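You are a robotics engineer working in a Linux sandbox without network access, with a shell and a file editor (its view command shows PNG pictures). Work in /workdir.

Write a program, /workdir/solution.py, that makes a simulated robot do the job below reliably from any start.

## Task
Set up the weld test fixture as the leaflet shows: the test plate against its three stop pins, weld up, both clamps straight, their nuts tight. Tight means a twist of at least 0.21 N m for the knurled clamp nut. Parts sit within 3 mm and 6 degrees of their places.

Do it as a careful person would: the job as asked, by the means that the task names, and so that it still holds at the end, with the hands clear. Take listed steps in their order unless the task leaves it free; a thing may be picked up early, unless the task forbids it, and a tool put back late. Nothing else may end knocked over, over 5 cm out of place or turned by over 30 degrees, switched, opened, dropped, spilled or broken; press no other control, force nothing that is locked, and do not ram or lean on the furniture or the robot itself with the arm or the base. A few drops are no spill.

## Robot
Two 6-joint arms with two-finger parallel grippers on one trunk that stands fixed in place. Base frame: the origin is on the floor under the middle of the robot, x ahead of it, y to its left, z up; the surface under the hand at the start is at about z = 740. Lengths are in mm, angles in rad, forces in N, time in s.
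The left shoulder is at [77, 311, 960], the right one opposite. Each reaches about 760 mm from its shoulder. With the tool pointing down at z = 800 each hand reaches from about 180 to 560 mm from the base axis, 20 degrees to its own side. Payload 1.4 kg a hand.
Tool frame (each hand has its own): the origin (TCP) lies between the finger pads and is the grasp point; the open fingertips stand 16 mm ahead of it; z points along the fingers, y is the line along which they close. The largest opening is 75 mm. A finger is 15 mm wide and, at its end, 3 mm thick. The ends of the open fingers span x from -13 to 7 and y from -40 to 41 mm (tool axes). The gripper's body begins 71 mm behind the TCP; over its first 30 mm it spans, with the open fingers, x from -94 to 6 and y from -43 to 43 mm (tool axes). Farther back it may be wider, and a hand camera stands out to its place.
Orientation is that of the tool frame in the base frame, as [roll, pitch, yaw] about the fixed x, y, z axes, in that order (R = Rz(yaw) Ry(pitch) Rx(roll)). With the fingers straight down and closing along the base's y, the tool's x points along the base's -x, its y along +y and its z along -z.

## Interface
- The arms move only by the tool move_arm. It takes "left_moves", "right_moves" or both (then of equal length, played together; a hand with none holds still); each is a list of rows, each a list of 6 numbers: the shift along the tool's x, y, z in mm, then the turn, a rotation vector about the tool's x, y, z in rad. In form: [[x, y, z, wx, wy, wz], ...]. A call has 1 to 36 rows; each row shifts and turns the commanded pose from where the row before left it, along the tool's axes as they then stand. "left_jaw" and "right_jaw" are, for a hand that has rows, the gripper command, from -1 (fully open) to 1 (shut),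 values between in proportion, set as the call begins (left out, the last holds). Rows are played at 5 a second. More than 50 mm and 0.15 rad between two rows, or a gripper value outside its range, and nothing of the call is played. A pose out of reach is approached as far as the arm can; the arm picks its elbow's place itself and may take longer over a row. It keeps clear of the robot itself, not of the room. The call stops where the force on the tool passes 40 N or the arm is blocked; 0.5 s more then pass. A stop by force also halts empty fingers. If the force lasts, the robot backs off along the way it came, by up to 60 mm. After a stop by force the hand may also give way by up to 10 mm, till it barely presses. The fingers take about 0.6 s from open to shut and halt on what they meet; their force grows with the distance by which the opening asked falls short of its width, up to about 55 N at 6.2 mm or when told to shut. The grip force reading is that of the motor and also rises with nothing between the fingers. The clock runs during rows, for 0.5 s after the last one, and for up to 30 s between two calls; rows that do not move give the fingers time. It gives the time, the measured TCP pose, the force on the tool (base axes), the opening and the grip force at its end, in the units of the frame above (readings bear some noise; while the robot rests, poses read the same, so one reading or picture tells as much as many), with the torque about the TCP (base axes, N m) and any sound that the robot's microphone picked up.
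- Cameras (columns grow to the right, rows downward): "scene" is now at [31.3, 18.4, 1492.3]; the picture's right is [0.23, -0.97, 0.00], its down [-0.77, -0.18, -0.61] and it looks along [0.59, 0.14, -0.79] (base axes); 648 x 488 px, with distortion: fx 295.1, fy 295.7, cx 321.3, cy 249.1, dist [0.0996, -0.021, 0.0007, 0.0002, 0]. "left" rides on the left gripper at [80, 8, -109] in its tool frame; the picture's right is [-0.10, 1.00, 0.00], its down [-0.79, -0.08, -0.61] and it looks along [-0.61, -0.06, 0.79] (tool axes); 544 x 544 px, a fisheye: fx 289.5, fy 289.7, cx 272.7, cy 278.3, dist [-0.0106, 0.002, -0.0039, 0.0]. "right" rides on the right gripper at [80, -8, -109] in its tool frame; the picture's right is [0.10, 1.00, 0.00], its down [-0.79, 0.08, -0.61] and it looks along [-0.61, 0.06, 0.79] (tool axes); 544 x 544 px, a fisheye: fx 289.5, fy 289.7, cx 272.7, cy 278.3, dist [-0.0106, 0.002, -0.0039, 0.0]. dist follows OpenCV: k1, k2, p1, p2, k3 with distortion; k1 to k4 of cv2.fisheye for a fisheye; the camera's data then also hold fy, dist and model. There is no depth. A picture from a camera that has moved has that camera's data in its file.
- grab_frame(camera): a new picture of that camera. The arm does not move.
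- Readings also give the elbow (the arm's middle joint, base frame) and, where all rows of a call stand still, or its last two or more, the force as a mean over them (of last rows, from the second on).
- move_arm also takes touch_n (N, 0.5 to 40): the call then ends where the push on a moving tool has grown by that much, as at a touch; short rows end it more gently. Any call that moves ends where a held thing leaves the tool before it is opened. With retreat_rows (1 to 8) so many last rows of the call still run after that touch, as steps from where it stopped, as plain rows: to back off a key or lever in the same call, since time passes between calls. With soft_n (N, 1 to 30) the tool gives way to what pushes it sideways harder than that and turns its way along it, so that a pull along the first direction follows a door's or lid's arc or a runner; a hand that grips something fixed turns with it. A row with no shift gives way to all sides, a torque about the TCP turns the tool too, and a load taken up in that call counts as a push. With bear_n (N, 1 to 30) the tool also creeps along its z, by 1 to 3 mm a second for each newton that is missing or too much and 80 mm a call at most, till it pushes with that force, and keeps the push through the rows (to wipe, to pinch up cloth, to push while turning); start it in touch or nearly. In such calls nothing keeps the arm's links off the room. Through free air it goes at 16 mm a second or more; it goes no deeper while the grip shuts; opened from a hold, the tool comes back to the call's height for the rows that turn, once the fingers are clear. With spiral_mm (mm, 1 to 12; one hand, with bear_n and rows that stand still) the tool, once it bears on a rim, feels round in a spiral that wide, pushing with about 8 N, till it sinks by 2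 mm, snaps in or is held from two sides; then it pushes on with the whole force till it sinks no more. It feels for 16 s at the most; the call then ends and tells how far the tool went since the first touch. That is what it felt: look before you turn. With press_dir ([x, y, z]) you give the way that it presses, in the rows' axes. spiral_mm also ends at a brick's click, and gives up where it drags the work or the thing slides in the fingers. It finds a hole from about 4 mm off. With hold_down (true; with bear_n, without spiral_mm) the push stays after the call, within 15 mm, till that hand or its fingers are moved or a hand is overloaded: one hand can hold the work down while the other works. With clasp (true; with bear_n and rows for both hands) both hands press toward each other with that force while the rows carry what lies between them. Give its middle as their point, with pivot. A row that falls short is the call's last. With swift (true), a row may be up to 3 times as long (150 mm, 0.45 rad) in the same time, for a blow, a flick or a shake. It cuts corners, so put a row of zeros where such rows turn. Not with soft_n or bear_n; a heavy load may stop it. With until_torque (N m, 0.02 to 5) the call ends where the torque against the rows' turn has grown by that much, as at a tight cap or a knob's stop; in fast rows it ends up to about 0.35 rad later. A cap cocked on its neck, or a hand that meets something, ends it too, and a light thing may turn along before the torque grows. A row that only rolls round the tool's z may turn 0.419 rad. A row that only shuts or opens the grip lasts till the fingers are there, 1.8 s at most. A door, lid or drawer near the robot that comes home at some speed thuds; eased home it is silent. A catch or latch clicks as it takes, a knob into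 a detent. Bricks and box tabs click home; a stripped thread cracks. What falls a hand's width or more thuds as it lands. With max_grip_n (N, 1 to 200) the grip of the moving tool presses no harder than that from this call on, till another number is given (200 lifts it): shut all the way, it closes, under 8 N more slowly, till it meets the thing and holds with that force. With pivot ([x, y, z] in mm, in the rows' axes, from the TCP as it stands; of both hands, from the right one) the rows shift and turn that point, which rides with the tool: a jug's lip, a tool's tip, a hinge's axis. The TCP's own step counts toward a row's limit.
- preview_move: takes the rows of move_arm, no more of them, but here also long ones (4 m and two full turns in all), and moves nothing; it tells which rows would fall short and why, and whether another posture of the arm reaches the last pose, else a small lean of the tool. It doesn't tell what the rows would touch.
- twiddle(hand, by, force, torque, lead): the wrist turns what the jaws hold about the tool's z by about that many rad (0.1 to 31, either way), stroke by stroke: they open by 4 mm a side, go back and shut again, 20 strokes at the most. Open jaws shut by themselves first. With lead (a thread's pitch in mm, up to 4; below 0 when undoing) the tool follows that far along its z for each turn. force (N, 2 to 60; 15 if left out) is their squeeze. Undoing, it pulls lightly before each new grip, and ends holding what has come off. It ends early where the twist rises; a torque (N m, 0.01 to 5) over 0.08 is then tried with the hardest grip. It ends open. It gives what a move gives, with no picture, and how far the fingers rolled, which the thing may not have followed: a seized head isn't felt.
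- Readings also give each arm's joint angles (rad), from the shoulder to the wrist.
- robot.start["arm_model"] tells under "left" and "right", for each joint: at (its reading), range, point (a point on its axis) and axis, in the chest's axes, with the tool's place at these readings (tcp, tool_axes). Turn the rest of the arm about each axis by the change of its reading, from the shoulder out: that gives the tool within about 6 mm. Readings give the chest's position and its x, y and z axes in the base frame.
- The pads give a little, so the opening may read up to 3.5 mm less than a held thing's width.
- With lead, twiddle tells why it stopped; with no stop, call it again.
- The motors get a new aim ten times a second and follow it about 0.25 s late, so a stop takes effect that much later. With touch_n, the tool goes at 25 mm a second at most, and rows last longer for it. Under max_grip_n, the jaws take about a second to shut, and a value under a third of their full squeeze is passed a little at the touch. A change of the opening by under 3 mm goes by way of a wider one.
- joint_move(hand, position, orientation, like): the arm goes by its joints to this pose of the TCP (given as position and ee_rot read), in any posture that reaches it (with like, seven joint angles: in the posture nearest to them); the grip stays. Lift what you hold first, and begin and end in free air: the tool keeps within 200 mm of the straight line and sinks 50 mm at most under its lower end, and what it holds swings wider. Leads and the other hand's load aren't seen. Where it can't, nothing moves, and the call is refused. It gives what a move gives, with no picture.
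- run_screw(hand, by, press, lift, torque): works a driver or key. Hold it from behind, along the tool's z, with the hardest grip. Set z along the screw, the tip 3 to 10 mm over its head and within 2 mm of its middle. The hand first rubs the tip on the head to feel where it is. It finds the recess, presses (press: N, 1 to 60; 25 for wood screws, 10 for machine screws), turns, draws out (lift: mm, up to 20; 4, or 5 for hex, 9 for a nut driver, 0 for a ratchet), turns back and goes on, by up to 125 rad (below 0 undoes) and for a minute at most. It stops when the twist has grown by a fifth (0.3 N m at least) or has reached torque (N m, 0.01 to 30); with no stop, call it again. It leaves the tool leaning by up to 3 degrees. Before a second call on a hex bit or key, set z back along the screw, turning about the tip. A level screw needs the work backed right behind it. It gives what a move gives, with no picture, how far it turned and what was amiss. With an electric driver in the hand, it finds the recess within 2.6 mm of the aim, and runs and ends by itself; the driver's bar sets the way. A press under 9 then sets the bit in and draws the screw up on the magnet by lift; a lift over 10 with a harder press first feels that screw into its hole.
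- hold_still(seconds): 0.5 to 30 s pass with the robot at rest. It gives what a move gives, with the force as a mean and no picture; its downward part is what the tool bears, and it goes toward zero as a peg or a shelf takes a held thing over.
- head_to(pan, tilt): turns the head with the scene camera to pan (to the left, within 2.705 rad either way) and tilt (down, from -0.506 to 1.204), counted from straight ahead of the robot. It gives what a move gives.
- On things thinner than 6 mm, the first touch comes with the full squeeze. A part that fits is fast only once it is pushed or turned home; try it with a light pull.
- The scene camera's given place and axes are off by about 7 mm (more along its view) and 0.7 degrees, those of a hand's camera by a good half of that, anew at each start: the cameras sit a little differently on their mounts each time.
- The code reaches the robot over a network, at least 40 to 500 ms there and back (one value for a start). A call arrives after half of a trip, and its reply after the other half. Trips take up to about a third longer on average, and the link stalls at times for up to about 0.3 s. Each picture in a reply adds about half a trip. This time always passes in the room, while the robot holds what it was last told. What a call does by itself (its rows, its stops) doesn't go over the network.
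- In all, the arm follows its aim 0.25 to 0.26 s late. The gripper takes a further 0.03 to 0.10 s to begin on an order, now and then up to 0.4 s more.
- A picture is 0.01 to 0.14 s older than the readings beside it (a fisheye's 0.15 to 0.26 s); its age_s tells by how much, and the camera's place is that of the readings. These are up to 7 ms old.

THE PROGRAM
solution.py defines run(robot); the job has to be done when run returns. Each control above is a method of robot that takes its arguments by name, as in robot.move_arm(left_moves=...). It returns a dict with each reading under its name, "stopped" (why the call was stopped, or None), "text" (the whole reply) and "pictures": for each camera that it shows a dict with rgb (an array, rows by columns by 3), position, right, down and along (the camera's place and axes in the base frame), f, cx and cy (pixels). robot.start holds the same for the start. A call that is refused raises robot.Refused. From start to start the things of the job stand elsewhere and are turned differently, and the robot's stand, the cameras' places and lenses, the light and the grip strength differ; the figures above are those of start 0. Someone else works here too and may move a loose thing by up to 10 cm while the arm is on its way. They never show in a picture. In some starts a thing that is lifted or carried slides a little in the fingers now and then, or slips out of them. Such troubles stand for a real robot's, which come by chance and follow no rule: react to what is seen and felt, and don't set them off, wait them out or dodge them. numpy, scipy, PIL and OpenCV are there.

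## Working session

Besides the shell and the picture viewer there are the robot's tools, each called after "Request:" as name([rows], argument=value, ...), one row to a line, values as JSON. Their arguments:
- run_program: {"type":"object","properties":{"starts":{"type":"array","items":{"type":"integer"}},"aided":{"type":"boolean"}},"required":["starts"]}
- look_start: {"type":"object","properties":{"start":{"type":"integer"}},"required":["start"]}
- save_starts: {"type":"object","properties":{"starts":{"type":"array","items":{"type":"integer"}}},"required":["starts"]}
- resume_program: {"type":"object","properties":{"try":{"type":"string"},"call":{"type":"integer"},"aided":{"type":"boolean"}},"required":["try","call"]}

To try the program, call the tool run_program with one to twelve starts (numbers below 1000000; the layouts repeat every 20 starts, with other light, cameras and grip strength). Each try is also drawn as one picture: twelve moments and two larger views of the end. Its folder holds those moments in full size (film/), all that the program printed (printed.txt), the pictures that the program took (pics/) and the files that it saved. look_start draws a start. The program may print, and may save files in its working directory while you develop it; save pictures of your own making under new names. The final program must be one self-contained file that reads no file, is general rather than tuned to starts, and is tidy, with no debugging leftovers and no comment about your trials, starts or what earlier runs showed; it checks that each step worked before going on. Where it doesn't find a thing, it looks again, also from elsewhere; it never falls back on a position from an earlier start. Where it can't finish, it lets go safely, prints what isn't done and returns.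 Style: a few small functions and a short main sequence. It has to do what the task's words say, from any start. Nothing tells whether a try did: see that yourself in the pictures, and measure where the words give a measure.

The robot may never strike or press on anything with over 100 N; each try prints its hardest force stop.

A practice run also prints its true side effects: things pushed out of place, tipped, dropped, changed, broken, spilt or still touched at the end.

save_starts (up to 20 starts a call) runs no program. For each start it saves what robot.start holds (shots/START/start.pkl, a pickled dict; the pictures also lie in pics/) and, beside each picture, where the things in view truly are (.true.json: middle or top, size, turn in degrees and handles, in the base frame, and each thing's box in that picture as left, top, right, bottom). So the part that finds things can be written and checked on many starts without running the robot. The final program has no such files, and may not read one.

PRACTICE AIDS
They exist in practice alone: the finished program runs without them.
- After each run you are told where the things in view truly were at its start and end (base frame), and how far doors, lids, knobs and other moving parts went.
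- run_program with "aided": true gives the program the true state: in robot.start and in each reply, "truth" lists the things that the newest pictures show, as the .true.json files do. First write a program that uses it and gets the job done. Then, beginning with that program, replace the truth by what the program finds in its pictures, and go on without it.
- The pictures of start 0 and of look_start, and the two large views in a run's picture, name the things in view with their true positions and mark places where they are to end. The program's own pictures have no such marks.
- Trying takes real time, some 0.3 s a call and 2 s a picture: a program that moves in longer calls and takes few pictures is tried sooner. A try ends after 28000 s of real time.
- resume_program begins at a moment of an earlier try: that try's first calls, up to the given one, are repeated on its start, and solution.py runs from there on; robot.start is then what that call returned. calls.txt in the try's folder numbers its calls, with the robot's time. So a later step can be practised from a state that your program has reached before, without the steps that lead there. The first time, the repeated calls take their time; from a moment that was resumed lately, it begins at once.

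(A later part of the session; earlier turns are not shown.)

```bash
cd /workdir && cat src/g_survey.py src/h_planning.py src/i_handling.py
```

```text
# ---------------------------------------------------------------- the survey

def spun(rest, span, step=10):
    return [flat(yaw=a * DEG) @ rest for a in range(-span // 2, span // 2, step)]


RESTS = dict(fixture=spun(flat(z=BLOCK), 80), shield=spun(flat(z=8), 180), rack=spun(flat(z=BLOCK), 180),
             plate=spun(flat(), 180), clamp=spun(flat(), 360), nut=[flat()], washer=[flat()])
QUALITY = dict(fixture=.3, plate=.3, clamp=.3, shield=.17, rack=.17, nut=.15, washer=.15)


def overviews(cell):
    """Pictures of the bench from the head, then from the hands."""
    for arm in cell.arms:
        cell.park(arm)
    for pan in (0, -.3, .3):
        yield cell.scene_picture(pan)
    for stand in [b for b in cell.things if b.kind == "stand"]:
        for aside in (30, -30):
            yield look_closely(cell, patch_of(stand.T[:3, 3] + (55, aside, -BLOCK), 25))
    for y, x in itertools.product((-260, 0, 260), (400, 620)) if cell.calibrated else ():
        yield look_closely(cell, patch_of((x, y, BENCH_Z), 130))


def together(cell, body):
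    """The body and, if it is a holder or sits in one, all else that moves with it; the holder comes last."""
    holder = body.holder or body
    return [b for b in cell.things if b.holder is holder] + [holder]


def find_leaflet(view, fixture):
    """The leaflet leans behind the fixture, where its white margin stands out most from all around it."""
    board, light = make("leaflet"), cv2.GaussianBlur(np.log(view.rgb.min(-1) + 20), (3, 3), 0)
    corners, middle = board.solids[0].corners[[0, 3, 7, 4]], board.solids[0].middle
    rim = along_edges(corners, np.roll(corners, -1, 0), 20)[0] - middle
    poses = fixture.T @ np.array([flat(x, y, -BLOCK, yaw * DEG)
                                  for x, y, yaw in itertools.product(range(100, 270, 6), range(-180, 181, 6), range(-9, 10, 3))])
    inside, outside = (cv2.remap(light, view.project(np.einsum("nij,pj->npi", poses[:, :3, :3], middle + rim * size)
                                                     + poses[:, None, :3, 3]).astype(np.float32), None, cv2.INTER_LINEAR)
                       for size in (.96, 1.04))
    board.T = poses[np.tanh(2 * (inside - outside)).sum(1).argmax()]
    #D note("  leaflet", tw(fixture.T, board.T))
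    return board


def enter(cell, view, body):
    """Enters a newly found thing among the known ones, and with it what stands behind, under or in it."""
    cell.things.append(body)
    if body.kind == "fixture":
        cell.things.append(find_leaflet(view, body))
    if body.kind == "shield":
        body.holder = make("stand", raised(body.T, 14))
        cell.things.append(body.holder)
    if body.kind == "rack":
        evidence = Evidence(view, cell.things)
        for hole in RACK_HOLES:
            pegs = [make(kind, body.T @ flat(*hole)) for kind in PEGS]
            cell.things.append(max(pegs, key=lambda peg: evidence.match(peg, 2)[1]))
            cell.things[-1].holder = body


def relocate(cell, body, T):
    """Gives a known thing, and all that moves with it, a new place."""
    members = together(cell, body)
    turn = wrap(yaw_of(T) - yaw_of(body.T), np.pi if len(members) > 1 else 2 * np.pi)
    motion = flat(*T[:3, 3], turn) @ pose(p=-body.T[:3, 3])
    #D note("  MOVED", body.kind, tw(body.T, motion @ body.T))
    for member in members:
        member.T = motion @ member.T


def locate(cell, bodies):
    """Finds things that stand on the bench, from as many viewpoints as it takes."""
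    for view in overviews(cell):
        for body in list(bodies):
            unknown = [member for b in bodies for member in together(cell, b)]
            quality, T = Evidence(view, cell.without(*unknown), grounds=["bench"]).find(body, RESTS[body.kind])
            if quality < QUALITY[body.kind]:
                continue
            bodies.remove(body)
            if body in cell.things:
                relocate(cell, body, T)
            else:
                body.T = T
                enter(cell, view, body)
        if not bodies:
            return
    raise Trouble("not found: " + ", ".join(body.kind for body in bodies))


def survey(cell):
    locate(cell, [cell.fixture])
    for arm in cell.arms:
        cell.find_mount(arm)
        cell.calibrate(arm)
        cell.park(arm)
    cell.calibrated = True
    locate(cell, [make(kind) for kind in ("shield", "rack", "plate", "clamp", "clamp", "nut", "nut", "washer", "washer")])


def find_moved(cell, *ignored):
    """Looks over the bench, and finds those loose things anew that have left their places."""
    loose = [b for b in cell.without(cell.fixture, *cell.placed, *ignored) if b.kind in RESTS]
    evidence = Evidence(next(overviews(cell)), cell.without(*(m for b in loose for m in together(cell, b))))
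    #D note("  presence", [(b.kind, "%.2f" % evidence.match(b, 6)[1]) for b in loose])
    gone = [b for b in loose if evidence.match(b, 6)[1] < 1.4 * QUALITY[b.kind]]
    if gone:
        with contextlib.suppress(Trouble):  # each is looked for more closely when its turn comes
            locate(cell, gone)


# ---------------------------------------------------------------- choosing grips

YAWS = np.array([flat(yaw=a * DEG) for a in range(-180, 180, 6)])
SETBACKS = dict(plate=(0, 10), clamp=(0, 16))
HARD = 30.  # effort from which a pose counts as out of reach


def pinching(point, heading, tilt):
    """Tool poses that pinch a point with the finger corners that lie lowest."""
    corner = np.multiply.outer(np.clip(1.4 + 6 * np.sin(tilt), -2, PINCH[0]), (1, 0, 0)) + PINCH * UP
    return aimed(point, heading, tilt) @ pose(p=-corner)


def grid(*axes):
    return np.array(list(itertools.product(*axes)), float).T


def holds(part):
    """Tool poses in the part's frame that grip it squarely, and how much each is disliked."""
    middle, headings = part.solids[0].middle[2], (0,) if part.kind in ROUND else (0, np.pi)
    setback, heading, pitch = grid(SETBACKS.get(part.kind, (0,)), headings, np.arange(-180, 180, 3) * DEG)
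    height = middle - min(2, middle / 4) * np.sign(np.cos(pitch))
    return pinching(np.c_[-setback * np.cos(heading), 0 * height, height], heading, pitch), setback / 40


def effort(cell, arm, tools, opening, things):
    """How awkward each tool pose is, by the joints' limits and the room around the hand."""
    shape, tools = tools.shape[:-2], tools.reshape(-1, 4, 4)
    q, spare = arm.calibration.joints_for(tools)
    spare = np.minimum(spare, arm.calibration.joints_for(raised(tools, 50))[1] + .05)
    cost = (np.maximum(.2 - spare, 0) / .13) ** 2 + .7 * q[:, 5] ** 2 + (np.arccos(-.999 * tools[:, 2, 2]) - .55) ** 2
    reached = (spare > -.06) & (tools[:, 2, 2] < -.1)
    for some in np.array_split(np.flatnonzero(reached), reached.sum() // 500 + 1) if reached.any() else ():
        room = cell.clearance(arm, tools[some], opening, things)
        cost[some] += np.maximum(-room.min(1), 0) ** 2 + .2 * np.exp(-np.maximum(room, 0) / 3).sum(1)
    return np.where(reached, cost, np.inf).reshape(shape)


def open_width(part):
    return WIDTH[part.kind] * 1.2 + 13


def resting(part, R):
    """The pose in which the part, turned by R, touches the plane z = 0."""
    return pose(R, -UP * (part.outline() @ R[2]).min())


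def upright(part):
    return part.T[2, 2] > .7


def free_spot(things):
    return max(grid(range(300, 480, 20), range(-120, 121, 20), [BENCH_Z]).T,
               key=lambda p: min(gap(p + 5 * UP, things), 85) - .25 * norm(p[:2] - (400, 0)))


def stopovers(part, things):
    """Poses (rest by yaw) on a free spot of the bench where a part can be gripped anew by either hand."""
    spot, quarters = free_spot(things), range(1 if upright(part) or part.kind not in ROUND else 4)
    return np.array([shifted(YAWS[::2] @ resting(part, rot((0, k * np.pi / 2, 0))), spot) for k in quarters])


def taking(cell, part, T):
    """The poses that look like T, and for each the effort of gripping the part there, by arm, pose and hold."""
    starts = np.array([S for S in T @ YAWS if abs(S[2, 1]) < .06] if part.kind in ROUND else [T])
    tools, own = holds(part)
    return starts, own + [effort(cell, arm, starts[:, None] @ tools, open_width(part), cell.without(part)) for arm in cell.arms]


def plan(cell, part, goals, dislike):
    """The next leg of the easiest way to one of the goals: arm, hold, first and last pose, and whether it is the last leg."""
    things, (tools, own), (starts, take) = cell.without(part), holds(part), taking(cell, part, part.T)

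    def efforts(poses, opening):
        return np.array([effort(cell, arm, poses[:, None] @ tools, opening, things) for arm in cell.arms])

    put = efforts(goals, WIDTH[part.kind] + 7) + np.reshape(dislike, (-1, 1))
    ends, onward = goals, put
    if (take.min(1) + put.min(1)).min() > 6:
        stops = stopovers(part, things)
        ends, via = np.concatenate([goals, *stops]), efforts(np.concatenate(stops), open_width(part))
        if part.kind in PEGS:
            via[:, :stops.shape[1]] = np.inf  # a peg does not stand on its shank
        for _ in range(3):
            rest = (via + own + onward.min(1)[:, None]).min((0, 2)).reshape(stops.shape[:2]) + 2
            if part.kind in ROUND:
                rest[::2] = rest[::2].min(1, keepdims=True)
            onward = np.concatenate([put, via + rest.reshape(-1, 1)], 1)
    total = take.min(1) + onward.min(1)
    arm, hold = np.unravel_index(total.argmin(), total.shape)
    start, end = take[arm, :, hold].argmin(), onward[arm, :, hold].argmin()
    #D note("  plan", part.kind, cell.arms[arm].side, "take %.1f on %.1f" % (take[arm, start, hold], onward[arm, end, hold]), "direct %.1f" % (take.min(1) + put.min(1)).min(), "from", ht(starts[start] @ tools[hold]), "to", ht(ends[end] @ tools[hold]), end < len(goals))
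    if total.min() > 2 * HARD:
        raise Trouble(f"no grip brings the {part.kind} to its place")
    return cell.arms[arm], tools[hold], starts[start], ends[end], end < len(goals)


def worth(arm, T, points, things, other_eye):
    """How well the hand's camera sees the points from a tool pose: from near by, unhidden, and across another view."""
    camera = T @ arm.mount
    eye, sight = camera[:3, 3], points - camera[:3, 3]
    seen = (cast(eye, unit(sight), things + [arm.body(T)])[0] > norm(sight) - 1) & (unit(sight) @ camera[:3, 2] > .66)
    across = 1 if other_eye is None else norm(np.cross(unit(points.mean(0) - other_eye), unit(sight.mean(0))))
    return seen.mean() * min(across, .85) / max(norm(sight.mean(0)), 190)


def look_closely(cell, points, other_eye=None):
    """A picture of some points on the bench or fixture, from an easy pose of either hand."""
    back, heading, tilt = grid((0, 50, 110, 180), np.arange(-90, 91, 18) * DEG, np.arange(5, 66, 15) * DEG)
    x, y, _ = points.mean(0)
    tools = pinching(np.c_[x - back * np.cos(heading), y - back * np.sin(heading), 855 + 0 * back], heading, tilt)
    cost = np.array([effort(cell, arm, tools, 75, cell.things) + back / 100 for arm in cell.arms]).ravel()
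    choices = [(cell.arms[i // len(tools)], tools[i % len(tools)], cost[i]) for i in np.argsort(cost)[:70] if cost[i] < 8]
    if not choices:
        raise Trouble("a part lies out of reach")
    arm, tool, _ = max(choices, key=lambda c: worth(*c[:2], points, cell.things, other_eye) / (15 + c[2]))
    cell.travel(arm, tool, 75)
    return cell.look(arm)


def patch_of(point, radius):
    return at_height(circle(radius, *point[:2], 12), point[2] + 6)


def watch(cell, worker, part):
    """Brings the other hand's camera to where it sees the part across the worker's own line of sight."""
    helper, points, things = worker.other, apply(part.T, part.outline()), cell.without(part)
    target, hands = points.mean(0), [worker.body(raised(worker.T, h)) for h in (0, -50, 50)]
    bearing, dip, distance, turn, tilt = grid(np.arange(16, 101, 14) * -helper.sign * DEG, (.4, .7), (220, 270, 330, 420),
                                              (0, .4 * helper.sign), (1.15, 1.35))
    tools = aimed(target - aimed((0, 0, 0), bearing, np.pi / 2 - dip)[:, :3, 2] * distance[:, None], bearing + turn, tilt - dip)
    tools = np.concatenate([[helper.T], tools @ pose(p=-helper.mount[:3, 3])])
    fine = (helper.calibration.joints_for(tools)[1] > .03) & (cell.clearance(helper, tools, 75, things + hands).min(1) > 15)
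    eye = (worker.T @ worker.mount)[:3, 3]
    ranked = sorted(np.flatnonzero(fine), key=lambda i: -(1 if i else 1.25) * worth(helper, tools[i], points, things + hands[:1], eye))
    #D note("  watch", ranked[:3], fine.sum())
    for i in itertools.takewhile(bool, ranked[:20]):  # those that are better than staying
        with contextlib.suppress(Trouble):
            return cell.travel(helper, tools[i], 75, make_way=False)


# ---------------------------------------------------------------- handling parts

def refit(cell, views, bodies, spread, rise=0.):
    """Fits resting bodies, as one, to pictures. Gives the share of edges that agree, or 0 and leaves the poses."""
    before, last = [body.T for body in bodies], bodies[-1]
    turn = 0 if last.kind in ROUND and upright(last) else spread / 70
    askew = abs(last.T[2, 2]) < .99999
    lean, enough = .03 * (askew or last.kind == "shield"), .36 if askew and last.kind != "shield" else .45
    fit = Fit(views, bodies, cell.things, np.array([spread, spread, rise, lean, lean, turn]), frame=pose(p=last.T[:3, 3]))
    #D note("  refit", last.kind, "%.2f/%d" % (fit.share, fit.count), fit.change * U6, last.T[:3, 3])
    if fit.share < enough:
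        for body, T in zip(bodies, before):
            body.T = T
    return fit.share * (fit.share >= enough)


def measure(cell, arm, spread):
    """Fits the held part to pictures from both hands, which tells how it sits in the fingers."""
    views, part, pinch = [cell.look(arm.other), cell.look(arm)], arm.held, arm.T @ pose(p=PINCH)
    best, start = (.42, None), part.T
    for scale, slide, swing in [(spread, 0, 0), *itertools.product([3], (0, 5, 10), (0, -.2, .2)), (10, 0, 0)]:
        part.T = turned(raised(start, -slide), arm.T[:3, 1] * swing, pinch[:3, 3])
        fit = Fit(views, [part], cell.things, scale * np.array([1, .7, 1, .005, .02, .005]), frame=pinch)
        if fit.share > best[0]:
            #D note("  measure", part.kind, scale, slide, swing, "%.2f/%d" % (fit.share, fit.count), tw(start, part.T))
            best = fit.share + .1, part.T
        if best[0] > .75:
            break
    if best[1] is None:
        arm.estimate()
        raise Trouble(f"the {part.kind} has shifted in the fingers")
    arm.grip = inv(arm.T) @ best[1]
    arm.estimate()


def grip(cell, arm, part, hold, opening, widths):
    """Comes down on a resting part, looking on the way, and shuts the jaws, which must halt within some widths."""
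    def tool(height=0.):
        return raised((plumb(part.T) if part.holder or part.kind == "shield" else part.T) @ hold, height)

    clear = apply(part.T, part.outline())[:, 2].max() - apply(tool(), PINCH)[2] + 9
    for height, spread in ((65, 7), (clear, 2.5)):
        cell.travel(arm, tool(height), opening)
        views = [cell.look(arm)]
        held_fast = part.holder and refit(cell, views, together(cell, part), spread, 1.2)
        if not (refit(cell, views, [part], .8) if held_fast else refit(cell, views, [part], spread, 1.2)):
            raise Lost(part)
    arm.move(tool(clear), tool(4), step=8, rest=1)
    arm.reach(tool())
    #D note("  at grasp", tw(tool(), arm.T), arm.force)
    arm.set_jaws(0)
    #D note("  closed", tw(tool(), arm.T), arm.force, arm.opening)
    if not max(widths[0] - 4, .8) < arm.opening < widths[-1] + 3.5:
        raise Lost(part)
    arm.held, arm.grip, arm.least_opening = part, inv(arm.T) @ part.T, max(.7 * arm.opening - 2, .8)
    arm.grip[1, 3] -= apply(arm.grip, part.solids[0].middle)[1] * (part.kind in ROUND)
    part.holder, part.last_rest = None, part.T


def lift(arm, height):
    part = arm.held
    arm.move(raised(arm.T, height), step=4, free=False)
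    if arm.stopped:
        let_go(arm)
        raise Trouble(f"the {part.kind} is caught")


def let_go(arm, room=8.):
    arm.held = None
    arm.set_jaws(min(arm.opening + 1.5 + room, 75), max_grip_n=200)
    arm.move(raised(arm.T, 35), step=8, free=False)


def set_down(arm, goal):
    """Lowers the held part until it rests, and lets go of it."""
    part = arm.held
    arm.move(raised(goal, -2) @ inv(arm.grip), step=2.5, free=False)
    #D note("  set down", tw(goal, part.T), arm.force)
    let_go(arm)
    part.T = goal


def put_aside(cell, arm):
    """Lays what the hand holds on a free spot of the bench, tipped so that a flat part will fall flat."""
    part, things, axis = arm.held, cell.without(arm.held), arm.held.T[:3, 2]
    tip = unit(np.cross(axis, UP)) * min(np.arccos(.9999 * axis[2]), .9) * (part.kind not in ROUND)
    goals = shifted(YAWS @ resting(part, rot(tip) @ part.T[:3, :3]), free_spot(things))
    goal = goals[effort(cell, arm, goals @ inv(arm.grip), arm.opening + 10, things).argmin()]
    cell.travel(arm, raised(goal, 15) @ inv(arm.grip))
    set_down(arm, goal)


def bring(cell, part, goals, dislike=0.):
    """Picks the part up in a hold that reaches one of the goals; gives the arm and that goal."""
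    for _ in range(8):
        if make_room(cell, part) or dislodge(cell, part):
            continue
        arm, hold, part.T, end, last = plan(cell, part, goals, dislike)
        grip(cell, arm, part, hold, open_width(part), [WIDTH[part.kind]])
        lift(arm, 18)
        if last:
            return arm, end
        cell.travel(arm, raised(end, 15) @ inv(arm.grip))
        set_down(arm, end)
    raise Trouble(f"the {part.kind} could not be brought within reach")


def hover(cell, arm, goal, height):
    """Holds the part over its goal, in view of both hands."""
    cell.travel(arm, raised(goal, height + 6) @ inv(arm.grip))
    watch(cell, arm, arm.held)
    measure(cell, arm, 1.5)


def steady(cell, arm, goal, height):
    """Moves the held part to just over its goal, and sees where it has truly got to."""
    arm.move(raised(goal, height) @ inv(arm.grip), step=5, rest=1)
    measure(cell, arm, .7)


STAR = [np.zeros(2), *circle(1.6, sides=5)[[0, 2, 4, 1, 3]], *circle(2.8, sides=7)[[0, 2, 4, 6, 1, 3, 5]]]


def rub(arm, goal, level, depth):
    """Presses the held part toward a depth and slides it to and fro over its goal until it has sunk below a level."""
    aim = np.zeros(2)
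    for target in STAR:
        for _ in range(3):
            arm.move(shifted(goal, (*aim, depth)) @ inv(arm.grip), step=2.5, free=False)
            offset = arm.held.T[:3, 3] - goal[:3, 3]
            #D note("  rub", level, aim, tw(goal, arm.held.T), arm.force)
            if offset[2] < level:
                return True
            aim = np.clip(aim + np.clip(target - offset[:2], -2, 2), -7, 7)
            if norm(target - offset[:2]) < .8:
                break
    return False


def mate(cell, arm, goal, entry):
    """Fits the held part into its hole or over its stud, which it meets at a height over the goal, and pushes it home."""
    part = arm.held
    hover(cell, arm, goal, entry + 4)
    for _ in range(5):
        steady(cell, arm, goal, entry + 4)
        #D note("  hover", tw(goal, part.T), arm.force)
        if rub(arm, goal, entry - 1.7, entry - 6) and rub(arm, goal, 4, -2):
            let_go(arm)
            part.T = goal
            return
        lift(arm, goal[2, 3] + entry + 3 - part.T[2, 3])
    raise Trouble(f"the {part.kind} does not go in")


def inspect(cell, part, guesses, spread, rise=0., views=None):
    """Fits a resting part to pictures, by default from both hands, from whichever guess suits best."""
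    views, results = views or [cell.look(arm) for arm in cell.arms], []
    for part.T in guesses:
        results.append((refit(cell, views, [part], spread, rise), part.T))
    share, part.T = max(results, key=lambda result: result[0])
    if not share:
        raise Lost(part)


NOSE = np.array([-3.6, 0., 15.4])  # the edge of the shut fingertips that leads when the tool leans forward


def plan_push(cell, part, point, bearing, distance, angles, tilts):
    """The effort, arm and turn of the shut fingers, among some angles to the push and some tilts, that push most easily."""
    way, start = flat(yaw=bearing)[:3, 0], apply(part.T, point)
    off, tilt = grid(angles, tilts) * DEG
    lead = 2.65 * np.abs(np.sin(off)) + np.maximum(2.2 * np.cos(off), -18 * np.cos(off))
    tools = aimed(-np.outer(lead, way), bearing + off, tilt) @ pose(p=-NOSE)
    cost = np.array([sum(effort(cell, arm, shifted(tools, start + way * s), 0, cell.things if s < 0 else cell.without(part))
                         for s in (-6, *range(10, int(distance), 10), distance)) + off ** 2 for arm in cell.arms])
    return cost.min(), cell.arms[cost.min(1).argmin()], tools[cost.min(0).argmin()]


def push(cell, part, point, bearing, distance, angles=range(-60, 61, 6), tilts=range(45, 76, 3), slant=0.):
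    """Pushes with shut fingertips on a point in the part's frame."""
    way, start = flat(yaw=bearing)[:3, 0], apply(part.T, point)
    cost, arm, tool = plan_push(cell, part, point, bearing, distance, angles, tilts)
    #D note("  push", part.kind, arm.side, "%.1f mm cost %.1f" % (distance, cost), ht(tool))
    if cost > 2 * HARD:
        raise Trouble(f"the {part.kind} cannot be pushed into place")
    cell.travel(arm, shifted(tool, start - 7 * way + 20 * UP), 0)
    watch(cell, arm, part)
    cell.look(arm)
    arm.move(shifted(tool, start - 5 * way), step=6, rest=1)
    stroke, aim = apply(flat(yaw=bearing), (1, slant, 0)), distance - 1
    arm.move(shifted(tool, start - way), shifted(tool, start + aim * stroke), step=1.5, free=False)
    for _ in range(4):
        short = distance - (apply(arm.T, NOSE) - apply(tool, NOSE) - start) @ way
        #D note("  short %.1f" % short)
        if short < .4:
            break
        aim += min(short, 1.)
        arm.move(shifted(tool, start + aim * stroke), free=False)
    #D note("  pushed", tw(shifted(tool, start), arm.T), arm.force)
    back = shifted(tool, start + aim * (stroke - way) - 5 * way)
    arm.move(back, shifted(back, 35 * UP - 10 * way), step=6, free=False)
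```

```bash
cd /workdir && cat src/ii_dislodging.py src/j_steps.py src/jj_shield.py; cat tmp/p1.py dev/ds.py
```

```text
# ---------------------------------------------------------------- parts that lie awkwardly

def rough_holds(cell, part, things):
    """Ways of getting the fingers around a part, squarely or not: minus the effort, arm, tool pose and opening."""
    is_round, radius = part.kind in ROUND, part.solids[0].radius
    axis, corners = part.T[:3, 2 * is_round], apply(part.T, np.vstack([s.points for s in part.solids]))
    for turn, setback in grid(np.arange(0, 360, 6) * DEG, (-.35, 0, .35) if is_round else (0, .25)).T:
        heading, skew = np.arctan2(axis[1], axis[0]) + turn, wrap(turn, np.pi / (1 + is_round)) * norm(axis[:2])
        frame = flat(*part.middle, heading) @ flat(-setback * radius)
        local = apply(inv(frame), corners)
        between = local[np.abs(local[:, 0]) < np.abs(local[:, 0]).min() + 8]
        high, middle, width = between.max(0), (between.min(0) + between.max(0)) / 2, np.ptp(between[:, 1])
        if width < 71 and abs(skew) < .7 and abs(wrap(heading)) < 2.2:
            rise, tilt = grid((-1, max(high[2] - middle[2] - 6, 0)), np.arange(6, 61, 3) * DEG)
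            tools, opening = pinching(apply(frame, middle * (0, 1, 1) + np.outer(rise, UP)), heading, tilt), min(width + 8, 75)
            for arm in cell.arms:
                cost = np.max([effort(cell, arm, tools, w, things) for w in (opening, min(width, WIDTH[part.kind]))], 0) + rise / 4
                yield -cost.min() - (skew / .25) ** 2 - 3 * abs(setback), arm, tools[cost.argmin()], opening


def sliding(part, point, way):
    """The poses, mm by mm, of a part when a fingertip that does not slip moves one of its points."""
    T, solid = part.T, part.solids[0]
    while True:
        lever = np.cross(UP, T[:3, :3] @ (point - solid.middle))
        T = shifted(turned(T, UP * (lever @ way) / (.3 * solid.radius ** 2 + lever @ lever), apply(T, point)), way)
        yield T


def shoves(cell, part):
    """Pushes that the part has room to follow: the effort of gripping it afterwards, its pose then, and the push."""
    things, outline = cell.without(part), part.outline()
    bottom, room = apply(part.T, outline)[:, 2].min(), min(gap(apply(part.T, outline), things), 0) - 1.5
    for bearing, aside in grid(np.arange(0, 360, 15) * DEG, (0,) if part.kind in ROUND else (-.7, 0, .7)).T:
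        frame = flat(*part.middle, bearing) @ flat(-100, aside * part.solids[0].radius)
        way, start = frame[:3, 0], frame[:3, 3]
        depths = [cast(start + s * frame[:3, 1], way[None], [part])[0][0] for s in (-2, 2)]
        if np.isfinite(sum(depths)) and np.ptp(depths) < 4:
            point = apply(inv(part.T), (start + min(depths) * way) * (1, 1, 0) + (bottom + 10) * UP)
            for distance, T in zip((12, 24, 36, 48), itertools.islice(sliding(part, point, way), 11, None, 12)):
                if gap(apply(T, outline), things) < room:
                    break
                yield taking(cell, part, T)[1].min() + distance / 12, T, (point, bearing, distance)


def shove(cell, part, to_beat):
    """Pushes the part to where it is easier to grip, if there is such a push."""
    fingers_as = range(-180, 180, 12), range(24, 55, 6)
    offers = sorted(shoves(cell, part), key=lambda offer: offer[0])[:30]
    merit, T, stroke = best_of([(-np.inf, None, None)] + [
        (-np.sqrt(min(after, 1e4)) - plan_push(cell, part, *stroke, *fingers_as)[0] / 3, T, stroke) for after, T, stroke in offers])
    #D note("  shove", merit, stroke, T is not None and tw(part.T, T))
    if merit ** 2 >= to_beat:
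        return False
    push(cell, part, *stroke, *fingers_as)
    part.T = T
    return True


def dislodge(cell, part):
    """Gets a part that no hand can grip well to a better place; tells whether it has moved the part."""
    square = taking(cell, part, part.T)[1].min()
    if square < 8 or part.holder:
        return False
    ease, arm, tool, opening = best_of(rough_holds(cell, part, cell.without(part)))
    #D note("  dislodge square %.1f rough %.1f" % (square, -ease), arm.side, ht(tool), opening)
    least = min(square, -ease)
    if least < 14 or not shove(cell, part, least):
        if square < 3 - ease or -ease > 2 * HARD:
            return False
        grip(cell, arm, part, inv(part.T) @ tool, opening, (8, opening - 5))
        lift(arm, 30)
        put_aside(cell, arm)
    if not is_there(cell, part):
        raise Lost(part)
    return True


# ---------------------------------------------------------------- the leaflet's steps

TIGHT = .21


def turn_from(seat, part):
    return wrap(yaw_of(part.T) - yaw_of(seat), 2 * np.pi if part.kind == "clamp" else np.pi)


def set_round(cell, part, seat):
    """A peg goes into its hole, a washer over its stud, and a nut onto the start of the thread."""
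    height = seat[2, 3] - cell.fixture.T[2, 3]
    rest = THREAD_TOP if part.kind == "nut" else height
    arm, goal = bring(cell, part, raised(seat, rest - height) @ YAWS)
    mate(cell, arm, goal, SHANK if part.kind in PEGS else STUD_TOP - rest)


def check_round(cell, part, seat):
    inspect(cell, part, [seat], 1., 2.)
    if norm(part.T[:3, 3] - seat[:3, 3]) > 2.8:
        raise Trouble(f"a {part.kind} is not seated")


def set_plate(cell, part, seat):
    """Lays the plate on its buttons a little short of the pins, leaning it as far as reach demands."""
    lean, turn, flip = grid(np.arange(0, 22, 3) * DEG, np.arange(-10, 11, 5) * DEG, (0, np.pi))
    goals = np.array([turned(flat(-4.5 - 30 * abs(t), -6 - 15 * abs(t), 14, np.pi / 2 + t + f), (0, -b, 0), (-18, 0, 14))
                      for b, t, f in zip(lean, turn, flip)])
    arm, goal = bring(cell, part, cell.fixture.T @ goals, (lean / .15) ** 2 + (turn / .08) ** 2)
    #D note("  plate goal", tw(seat, goal))
    hover(cell, arm, goal, 13)
    steady(cell, arm, goal, 13)
    set_down(arm, goal)


def seat_plate(cell, part, seat):
    """Pushes the plate against the two pins behind it and the one at its left end."""
    guesses = [flat(*part.T[:2, 3], seat[2, 3], yaw_of(seat) + turn_from(seat, part))]
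    for attempt in range(12):
        inspect(cell, part, guesses, 3.5)
        gaps = part.solids[0].distance(apply(inv(part.T) @ cell.fixture.T, at_height(HOLES["pin"], 20))) - WIDTH["pin"] / 2
        #D note("  gaps", gaps, tw(seat, part.T))
        if gaps.max() < (1.3 if part in cell.placed else .3) + .12 * attempt:
            return
        if gaps[:2].max() > gaps[2] or gaps[:2].min() > 2:
            along = np.clip(8 * (gaps[1] - gaps[0]), -20, 20)
            push(cell, part, (along + gaps[2], 25, 7), yaw_of(cell.fixture.T), np.interp(along, (-26, 26), gaps[:2]) + 2)
        else:
            push(cell, part, (-55, 17, 7), yaw_of(seat), gaps[2] + 2, slant=-.25)
        guesses = [seat, seat @ flat(-gaps[2]), part.T]
    raise Trouble("the plate does not lie against its pins")


def set_clamp(cell, part, seat):
    turns = np.arange(-36, 37, 4) * DEG
    arm, goal = bring(cell, part, np.array([seat @ flat(yaw=t) for t in turns]), np.abs(turns) * 4)
    mate(cell, arm, goal, STUD_TOP - 26)


def straighten(cell, part, seat):
    """Turns a clamp about its stud by pushing on whichever end stands out to the front."""
    front, extra, turn, guesses = -np.sign(seat[0, 1]), 0., np.inf, [part.T]
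    for attempt in range(9):
        inspect(cell, part, guesses + [seat], 4.)
        turn, before = turn_from(seat, part) - .7 * DEG, turn  # the nut will drag it a little clockwise
        #D note("  clamp", tw(seat, part.T))
        if abs(turn) < (2.2 + .2 * attempt + (part in cell.placed)) * DEG:
            return
        extra, lever = extra + .6 if turn / before > .6 else 0., -32 if turn * front < 0 else 16
        play = np.clip(1 + front * twist_between(seat, part.T)[1], 0, 2)
        push(cell, part, (lever, 11 * front, 8), yaw_of(seat) + turn / 2 - front * np.pi / 2, .9 * abs(lever * turn) + play + extra)
        guesses = [seat @ flat(yaw=turn * .6)]
    raise Trouble("a clamp is not straight")


def around(nut_pose, heading, tilt):
    """Tool poses that have the nut's rim well between the pads."""
    return aimed(apply(nut_pose, (0, 0, 13)), heading, tilt) @ pose(p=(-1, 0, -8))


def plan_stroke(cell, nut, seat):
    """The arm, tilt and headings of the longest easy clockwise stroke around a nut."""
    tilts, headings, strokes = np.arange(25, 58, 4) * DEG, np.arange(147, -148, -7) * DEG, []
    for arm in cell.arms:
        for tilt, costs in zip(tilts, effort(cell, arm, around(seat, headings, tilts[:, None]), 44, cell.without(nut))):
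            runs = itertools.groupby(range(len(headings)), lambda i: costs[i] < 3.5)
            strokes += [(arm, tilt, headings[list(run)]) for easy, run in runs if easy]
    if max((len(stroke[2]) for stroke in strokes), default=0) < 4:
        raise Trouble("a nut is out of reach")
    return max(strokes, key=lambda stroke: len(stroke[2]) - 10 * stroke[1])


def recheck(cell, nut):
    """Makes sure that the plate and this nut's clamp still lie right, while they can yet be moved."""
    for part, (kind, place, _, finish) in zip(cell.placed, STEPS):
        if kind == "plate" or (kind == "clamp" and norm(part.T[:2, 3] - nut.T[:2, 3]) < 20):
            finish(cell, part, cell.fixture.T @ place)


def tighten(cell, nut, seat):
    """Runs the nut down stroke by stroke, then twists it hard until it has withstood more than the twist asked."""
    recheck(cell, nut)
    arm, tilt, headings = plan_stroke(cell, nut, seat)
    #D note("  strokes", arm.side, tilt / DEG, headings[[0, -1]] / DEG)
    height, swept, twists, firm = nut.T[2, 3] - seat[2, 3], headings, [.1] * 9, 0
    for stroke in range(int(14 * 2 * np.pi / np.ptp(headings))):
        nut.T, anew = raised(seat, height), stroke == 0 or arm.stopped
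        if anew:
            cell.travel(arm, raised(around(nut.T, swept[-1], tilt), 25), 44)
            cell.park(arm.other)
            cell.look(arm)
        arm.move(*around(nut.T, swept[::-1], tilt), step=8 if anew else 16, opening=44, wait=2, free=False)
        if stroke % 3 == 0 and refit(cell, [cell.look(arm)], [nut], .4, 1.5):
            height = max(nut.T[2, 3] - seat[2, 3], 0)
        swept, squeeze = (headings, 32) if height > .6 else (headings[:11], 200)
        arc = around(raised(seat, height), swept, tilt)
        arm.move(arc[0], arc[0], *arc, step=16, opening=0, free=False, max_grip_n=squeeze)
        #D note("  stroke", stroke, "h %.1f" % height, tw(arc[-1], arm.T), arm.torque[2], arm.opening)
        height = max(height - PITCH * np.ptp(swept) / (2 * np.pi), 0)
        twists.append(arm.torque[2])
        twist = twists[-1] - np.median(twists)  # less the joints' friction
        firm += (height < 1.2) * (3 if twist > 2 * TIGHT else twist > TIGHT or bool(arm.stopped))
        if firm >= 3:
            break
    let_go(arm, 14)
    watch(cell, arm, nut)
    check_round(cell, nut, seat)
    #D for b, step in zip(cell.placed, STEPS):
    #D     if b.kind == "plate" or (b.kind == "clamp" and norm(b.T[:2, 3] - nut.T[:2, 3]) < 20): inspect(cell, b, [b.T], 3.); note("  after", b.kind, tw(cell.fixture.T @ step[1], b.T))
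    if firm < 3:
        raise Trouble("a nut does not get tight")


# ---------------------------------------------------------------- the shield and its stand

SHIELD_GRIP, SHIELD_ENDS = np.array([-58., 0., 58.]), np.array([(-75., 0, 0), (75., 0, 0)])
SHIELD_HOLDS = pinching(SHIELD_GRIP, 0, np.arange(45, 79, 3) * DEG)


def grip_shield(cell, part, onward=0.):
    """Shuts the wide-open jaws on one end of the shield, which turns it as far as reach demands; gives its stand."""
    arm, (flip, turn) = cell.right, grid((0, np.pi), np.arange(-45, 46, 2) * DEG)
    pivots = np.minimum(31 / np.tan(np.abs(turn)) - 75, 20)
    starts = np.array([flat(yaw=f) @ turned(np.eye(4), UP * t, np.array([x, 0, 0])) for f, t, x in zip(flip, turn, pivots)])
    cost = effort(cell, arm, plumb(part.T) @ starts[:, None] @ SHIELD_HOLDS, 75, cell.without(part))
    cost += (turn[:, None] / .22) ** 2 + onward
    start, hold = np.unravel_index(cost.argmin(), cost.shape)
    #D note("  shield plan %.1f turn %.0f" % (cost.min(), turn[start] / DEG), ht(plumb(part.T) @ starts[start] @ SHIELD_HOLDS[hold]))
    if cost.min() > 2 * HARD or not upright(part):
        raise Trouble("the shield cannot be gripped as it lies")
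    stand = next((b for b in cell.things if b.kind == "stand" and norm(b.T[:2, 3] - part.T[:2, 3]) < 45), None)
    grip(cell, arm, part, starts[start] @ SHIELD_HOLDS[hold], 75, (WIDTH["shield"], 10))
    arm.grip = inv(SHIELD_HOLDS[hold])
    arm.estimate()
    if stand:
        cell.displaced.setdefault(stand, stand.T)
        stand.T = flat(*part.T[:2, 3], stand.T[2, 3], yaw_of(part.T))
    return stand


def drag_stand(cell, stand, liking):
    """Slides the stand by the gripped shield, by the best-liked shift that room and reach allow."""
    arm, things = cell.right, cell.without(stand, cell.right.held)
    rim = at_height(apply(stand.T, stand.solids[0].points)[:, :2], BENCH_Z + 4)

    def merit(shift):
        room = gap(np.vstack(np.linspace(rim, rim + shift, 7)[1:]), things)
        return liking(shift) + 5 * min(room, 8) - min(effort(cell, arm, shifted(arm.T, shift), 10, things), 99)

    shift = max(grid(range(-120, 121, 10), range(-120, 121, 15), [0]).T, key=merit)
    arm.reach(shifted(arm.T, shift))
    #D note("  DRAG", shift, arm.held.T[:2, 3] - stand.T[:2, 3], arm.force)
    stand.T = flat(*arm.held.T[:2, 3], stand.T[2, 3], yaw_of(arm.held.T))


def make_room(cell, part):
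    """Slides the shield aside with its stand if it bars the hand's way to the part, or its view; tells whether it did."""
    shield = next(b for b in cell.things if b.kind == "shield")
    if not shield.holder or norm(shield.middle - part.middle) > 200:
        return False
    pair, points = together(cell, shield), patch_of(part.middle - 6 * UP, part.solids[0].radius)
    _, arm, tool, opening = best_of(rough_holds(cell, part, cell.without(part, *pair)))

    def freedom(shift):
        shifts, eye = shift + at_height(circle(8, sides=4), 0), (raised(tool, 20) @ arm.mount)[:3, 3]
        hidden = np.mean([cast(eye - s, unit(points - eye), pair)[0] < norm(points - eye) for s in shifts])
        return min(cell.clearance(arm, shifted(tool, -shifts), opening, pair, floor=0).min(), 5) - 30 * hidden

    #D note("  freedom %.1f" % freedom(np.zeros(3)))
    if freedom(np.zeros(3)) > -14:
        return False
    drag_stand(cell, grip_shield(cell, shield), lambda shift: freedom(shift) - norm(shift) / 20)
    let_go(cell.right, 20)
    shield.T, shield.holder = raised(pair[-1].T, -14), pair[-1]
    return True


def take_shield(cell, part, onward):
    """Lifts the shield out, leaving the stand where the push that turns it back will bring it home."""
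    stand = grip_shield(cell, part, onward)
    if stand:
        home = cell.displaced[stand]
        way = home[:3, 3] - stand.T[:3, 3] - (35 * abs(turn_from(home, stand)), 0, 0)
        drag_stand(cell, stand, lambda shift: -max(norm(shift - way), 12) / 3 - norm(shift) / 20)
    lift(cell.right, 30)


def straddling(cell, part, seat):
    """The right hand's pose, and its opening, in which the fingers loosely hold the seated shield plumb."""
    turn, tilt = grid(np.arange(0, 46, 2) * DEG, np.arange(56, 80, 3) * DEG)
    tools = pinching(apply(seat, SHIELD_GRIP + 5 * UP - np.outer(np.tan(turn), (0, 6.5, 0))), yaw_of(seat) - turn, tilt)
    cost = effort(cell, cell.right, tools, 16, cell.without(part)) + 8 * turn
    #D note("  straddle", cost.min(), ht(tools[cost.argmin()]))
    return tools[cost.argmin()], 4.5 + 16 * np.tan(turn[cost.argmin()])


def lodge(cell, arm, goal):
    """Feels the leaning shield's lower edge into the slot's mouth, right corner first; tells whether the slot holds it."""
    part, axes, corner = arm.held, cell.fixture.T[:3, :3], apply(goal, SHIELD_ENDS[0])
    landing, aim = np.array([3.5, 7.]), np.array([2., 7., 5.])

    def go(step=(0, 0), pitch=4., yaw=-.7, press=2.):
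        lag = reached() - aim
        aim[:] += (*step, np.clip(lag[2] - press - .3 * max(lag[0], 0), max(-2, -9 - aim[2]), 0))
        arm.move(shifted(turned(goal, axes @ (pitch, 0, yaw) * DEG, corner), axes @ aim) @ inv(arm.grip), step=2, turn=.01, free=False)
        #D note("  lodge", aim, pitch, yaw, "->", reached(), tw(goal, part.T)[3:], arm.force)

    def reached():
        return (apply(part.T, SHIELD_ENDS[0]) - corner) @ axes

    go(press=-np.inf)
    measure(cell, arm, 1.)
    for _ in range(5):  # down onto the rail behind the slot
        go(.6 * (landing - reached()[:2]))
    slack, level = reached()[0] - aim[0], reached()[2]
    for _ in range(12):  # back until it sinks in, or the slot's near wall stops it
        x, _, z = reached()
        if -6 < x < aim[0] + slack + 7 and (z > level - 1.3 or x > 2):
            go((-2, 0))
    if not -6 < reached()[0] < 4:
        return False
    go((reached()[0] - aim[0] - slack - 3, 0), press=3.5)
    go(press=3.5)
    go((0, -5 - aim[1]))  # along to the slot's end
    for pitch, yaw in ((3, 0), (2, -.7), (1.5, 1), (.5, -.7), (0, 1), (0, 0)):
        go((0, .4), pitch, yaw)
    #D g = arm.grip; measure(cell, arm, 1.); note("     seen", apply(inv(goal) @ part.T, [(-75, 0, 0), (75, 0, 0)]).ravel()); arm.grip = g; arm.estimate()
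    return -6 < reached()[0] < 4


def set_shield(cell, part, seat):
    """Lodges the shield in the slot, leaning as far as reach demands, and tips it upright between the loosened fingers."""
    arm, leans = cell.right, np.arange(4, 36, 2) * DEG
    goals = np.array([raised(seat, RAIL_TOP) @ pose(rot((-lean, 0, 0))) for lean in leans])
    if not arm.held:
        take_shield(cell, part, np.min(effort(cell, arm, goals @ SHIELD_HOLDS[:, None], 16, cell.without(part)) + leans * 12, 1))
    goal = goals[np.argmin(effort(cell, arm, goals @ inv(arm.grip), 16, cell.without(part)) + leans * 12)]
    #D note("  lean", tw(seat, goal))
    hover(cell, arm, goal, 12)
    if lodge(cell, arm, goal):
        lodged, (tool, opening), arm.held = arm.T, straddling(cell, part, seat), None
        arm.move(lodged, step=2, free=False)
        arm.set_jaws(opening + 2)
        arm.move(tool, step=2, turn=.02, free=False)
        #D note("  uprighted", tw(tool, arm.T), arm.force)
        with contextlib.suppress(Lost):
            if sighted(cell, part, seat)[0][:, 2].min() < RAIL_TOP / 2:
                return
        arm.move(lodged, step=2, turn=.02, free=False)
        arm.held = part
        arm.set_jaws(0)
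    lift(arm, 25)
    raise Trouble("the shield has missed its slot")


def sighted(cell, part, seat):
    """Looks how the shield stands in or on the rail: where its lower corners are, and how it leans."""
    stances = [(0, 0, 0, lean, 0, 0) for lean in (0, -.04, .04, -.085, .085)]
    stances += [(x, 0, z, lean, pitch, 0) for x, z, pitch in ((0, RAIL_TOP, 0), (3, 6.3, -.085), (-3, 6.3, .085)) for lean in (-.04, .04)]
    inspect(cell, part, [nudged(seat, np.array(stance)) for stance in stances], 2., 2.)
    #D note("  ends", apply(inv(seat) @ part.T, SHIELD_ENDS).ravel(), tw(seat, part.T))
    return apply(inv(seat) @ part.T, SHIELD_ENDS), twist_between(seat, part.T)[3]


def seat_shield(cell, part, seat):
    """With the fingers astride it, slides the shield along while an end rides on the rail, and stands it plumb."""
    arm, (astride, opening) = cell.right, straddling(cell, part, seat)
    tool, balance = astride if norm(arm.T[:3, 3] - astride[:3, 3]) < 15 else None, .7 * DEG
    for attempt in range(30):
        ends, lean = sighted(cell, part, seat)
        riding, across = ends[:, 2].max() > 5, apply(inv(seat), part.middle)[1]
        if tool is None:
            if not riding and abs(lean) < 2.6 * DEG and abs(across) < 2.4:
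                return
            balance = np.clip(balance - np.sign(lean) * .4 * DEG, -1.5 * DEG, 2 * DEG)
            cell.travel(arm, raised(astride, 25), opening + 20)
            cell.look(arm)
            tool = arm.reach(astride)
            arm.set_jaws(opening + 2)
        elif riding:
            slide = seat[:3, 0] * np.sign(ends[0, 2] - ends[1, 2]) * (abs(ends[:, 0].mean()) + 4)
            arm.move(shifted(tool, slide), step=1.5, wait=3, opening=1.5, free=False)
            #D note("  slid", slide, tw(tool, arm.T), arm.opening, arm.force)
            arm.move(tool, step=3, wait=3, opening=opening + 4, free=False)
        elif abs(lean - balance) > (.6 + .02 * attempt) * DEG:
            tool = shifted(tool, seat[:3, 1] * np.clip(50 * (lean - balance), -2.5, 2.5))
            arm.move(tool, step=1, free=False)
        else:
            let_go(arm, 18)
            tool = None
    raise Trouble("the shield does not stand plumb in its slot")


def turn_back(cell, stand, home):
    """Pushes the shield's stand round again if the grip on the shield has turned it much."""
    guesses = [stand.T, home]
    for _ in range(4):
        inspect(cell, stand, guesses, 8., views=[look_closely(cell, patch_of(stand.T[:3, 3], 80))])
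        turn, side = turn_from(home, stand), -np.sign(stand.T[0, 1])
        #D note("  STAND", tw(home, stand.T))
        if abs(turn) < 18 * DEG:
            return
        end = side * np.sign(turn)
        push(cell, stand, (72 * end, 22 * side, -9), yaw_of(stand.T) - side * np.pi / 2 - turn / 3, 115 * (abs(turn) - .15))
        guesses = [turned(stand.T, -UP * turn * share, apply(stand.T, (-40 * end, 0, 0))) for share in (.25, .5, .75, 1)]
    raise Trouble("the shield's stand is still turned")


import sys; sys.path.insert(0,'dev')
from ds import *
G['note']=lambda *a:None
ims=[]
for f in sorted(glob.glob('tmp/ds/pin_*')):
    V,S,b,d=load(f); b.T=d['T']
    fit=Fit(V,[b],S,np.repeat([.5,.02],3),frame=pose(p=b.middle)); g=[Evidence(v,S).match(b,1)[1] for v in V]
    t='%s %s q%.2f s%.2f n%d g%.2f %.2f'%(f[11:-4].replace('start',''),b.kind,d['q'],fit.share,fit.count,*g)
    if d['q']<.33:
        print(t); ims+=[overlay(G,v,b,size=160,text=x) for v,x in zip(V,(t[:19],t[t.index(' q'):t.index(' g')]))]
sheet(ims,10)
"""from ds import * : current build + loaders of harvested cases"""
from env import *
import pickle
from replay import sheet
from cases import overlay
def body_of(d):
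    if d['kind']!='hand': return make(d['kind'],d['T'].copy())
    S=[object.__new__(Solid) for _ in d['solids']]
    for s,x in zip(S,d['solids']): vars(s).update(x); s.paint=PAINT['hand']
    return Body('hand',S,T=d['T'])
def load(f):
    d=pickle.load(open(f,'rb')); V=[]
    for x in d['views']:
        v=object.__new__(View); vars(v).update(x); v.rgb=v.rgb.astype(np.float32); v.hands=[body_of(h) for h in x['hands']]; V.append(v)
    return V,[body_of(b) for b in d['scene']],body_of(d['body']),d
```

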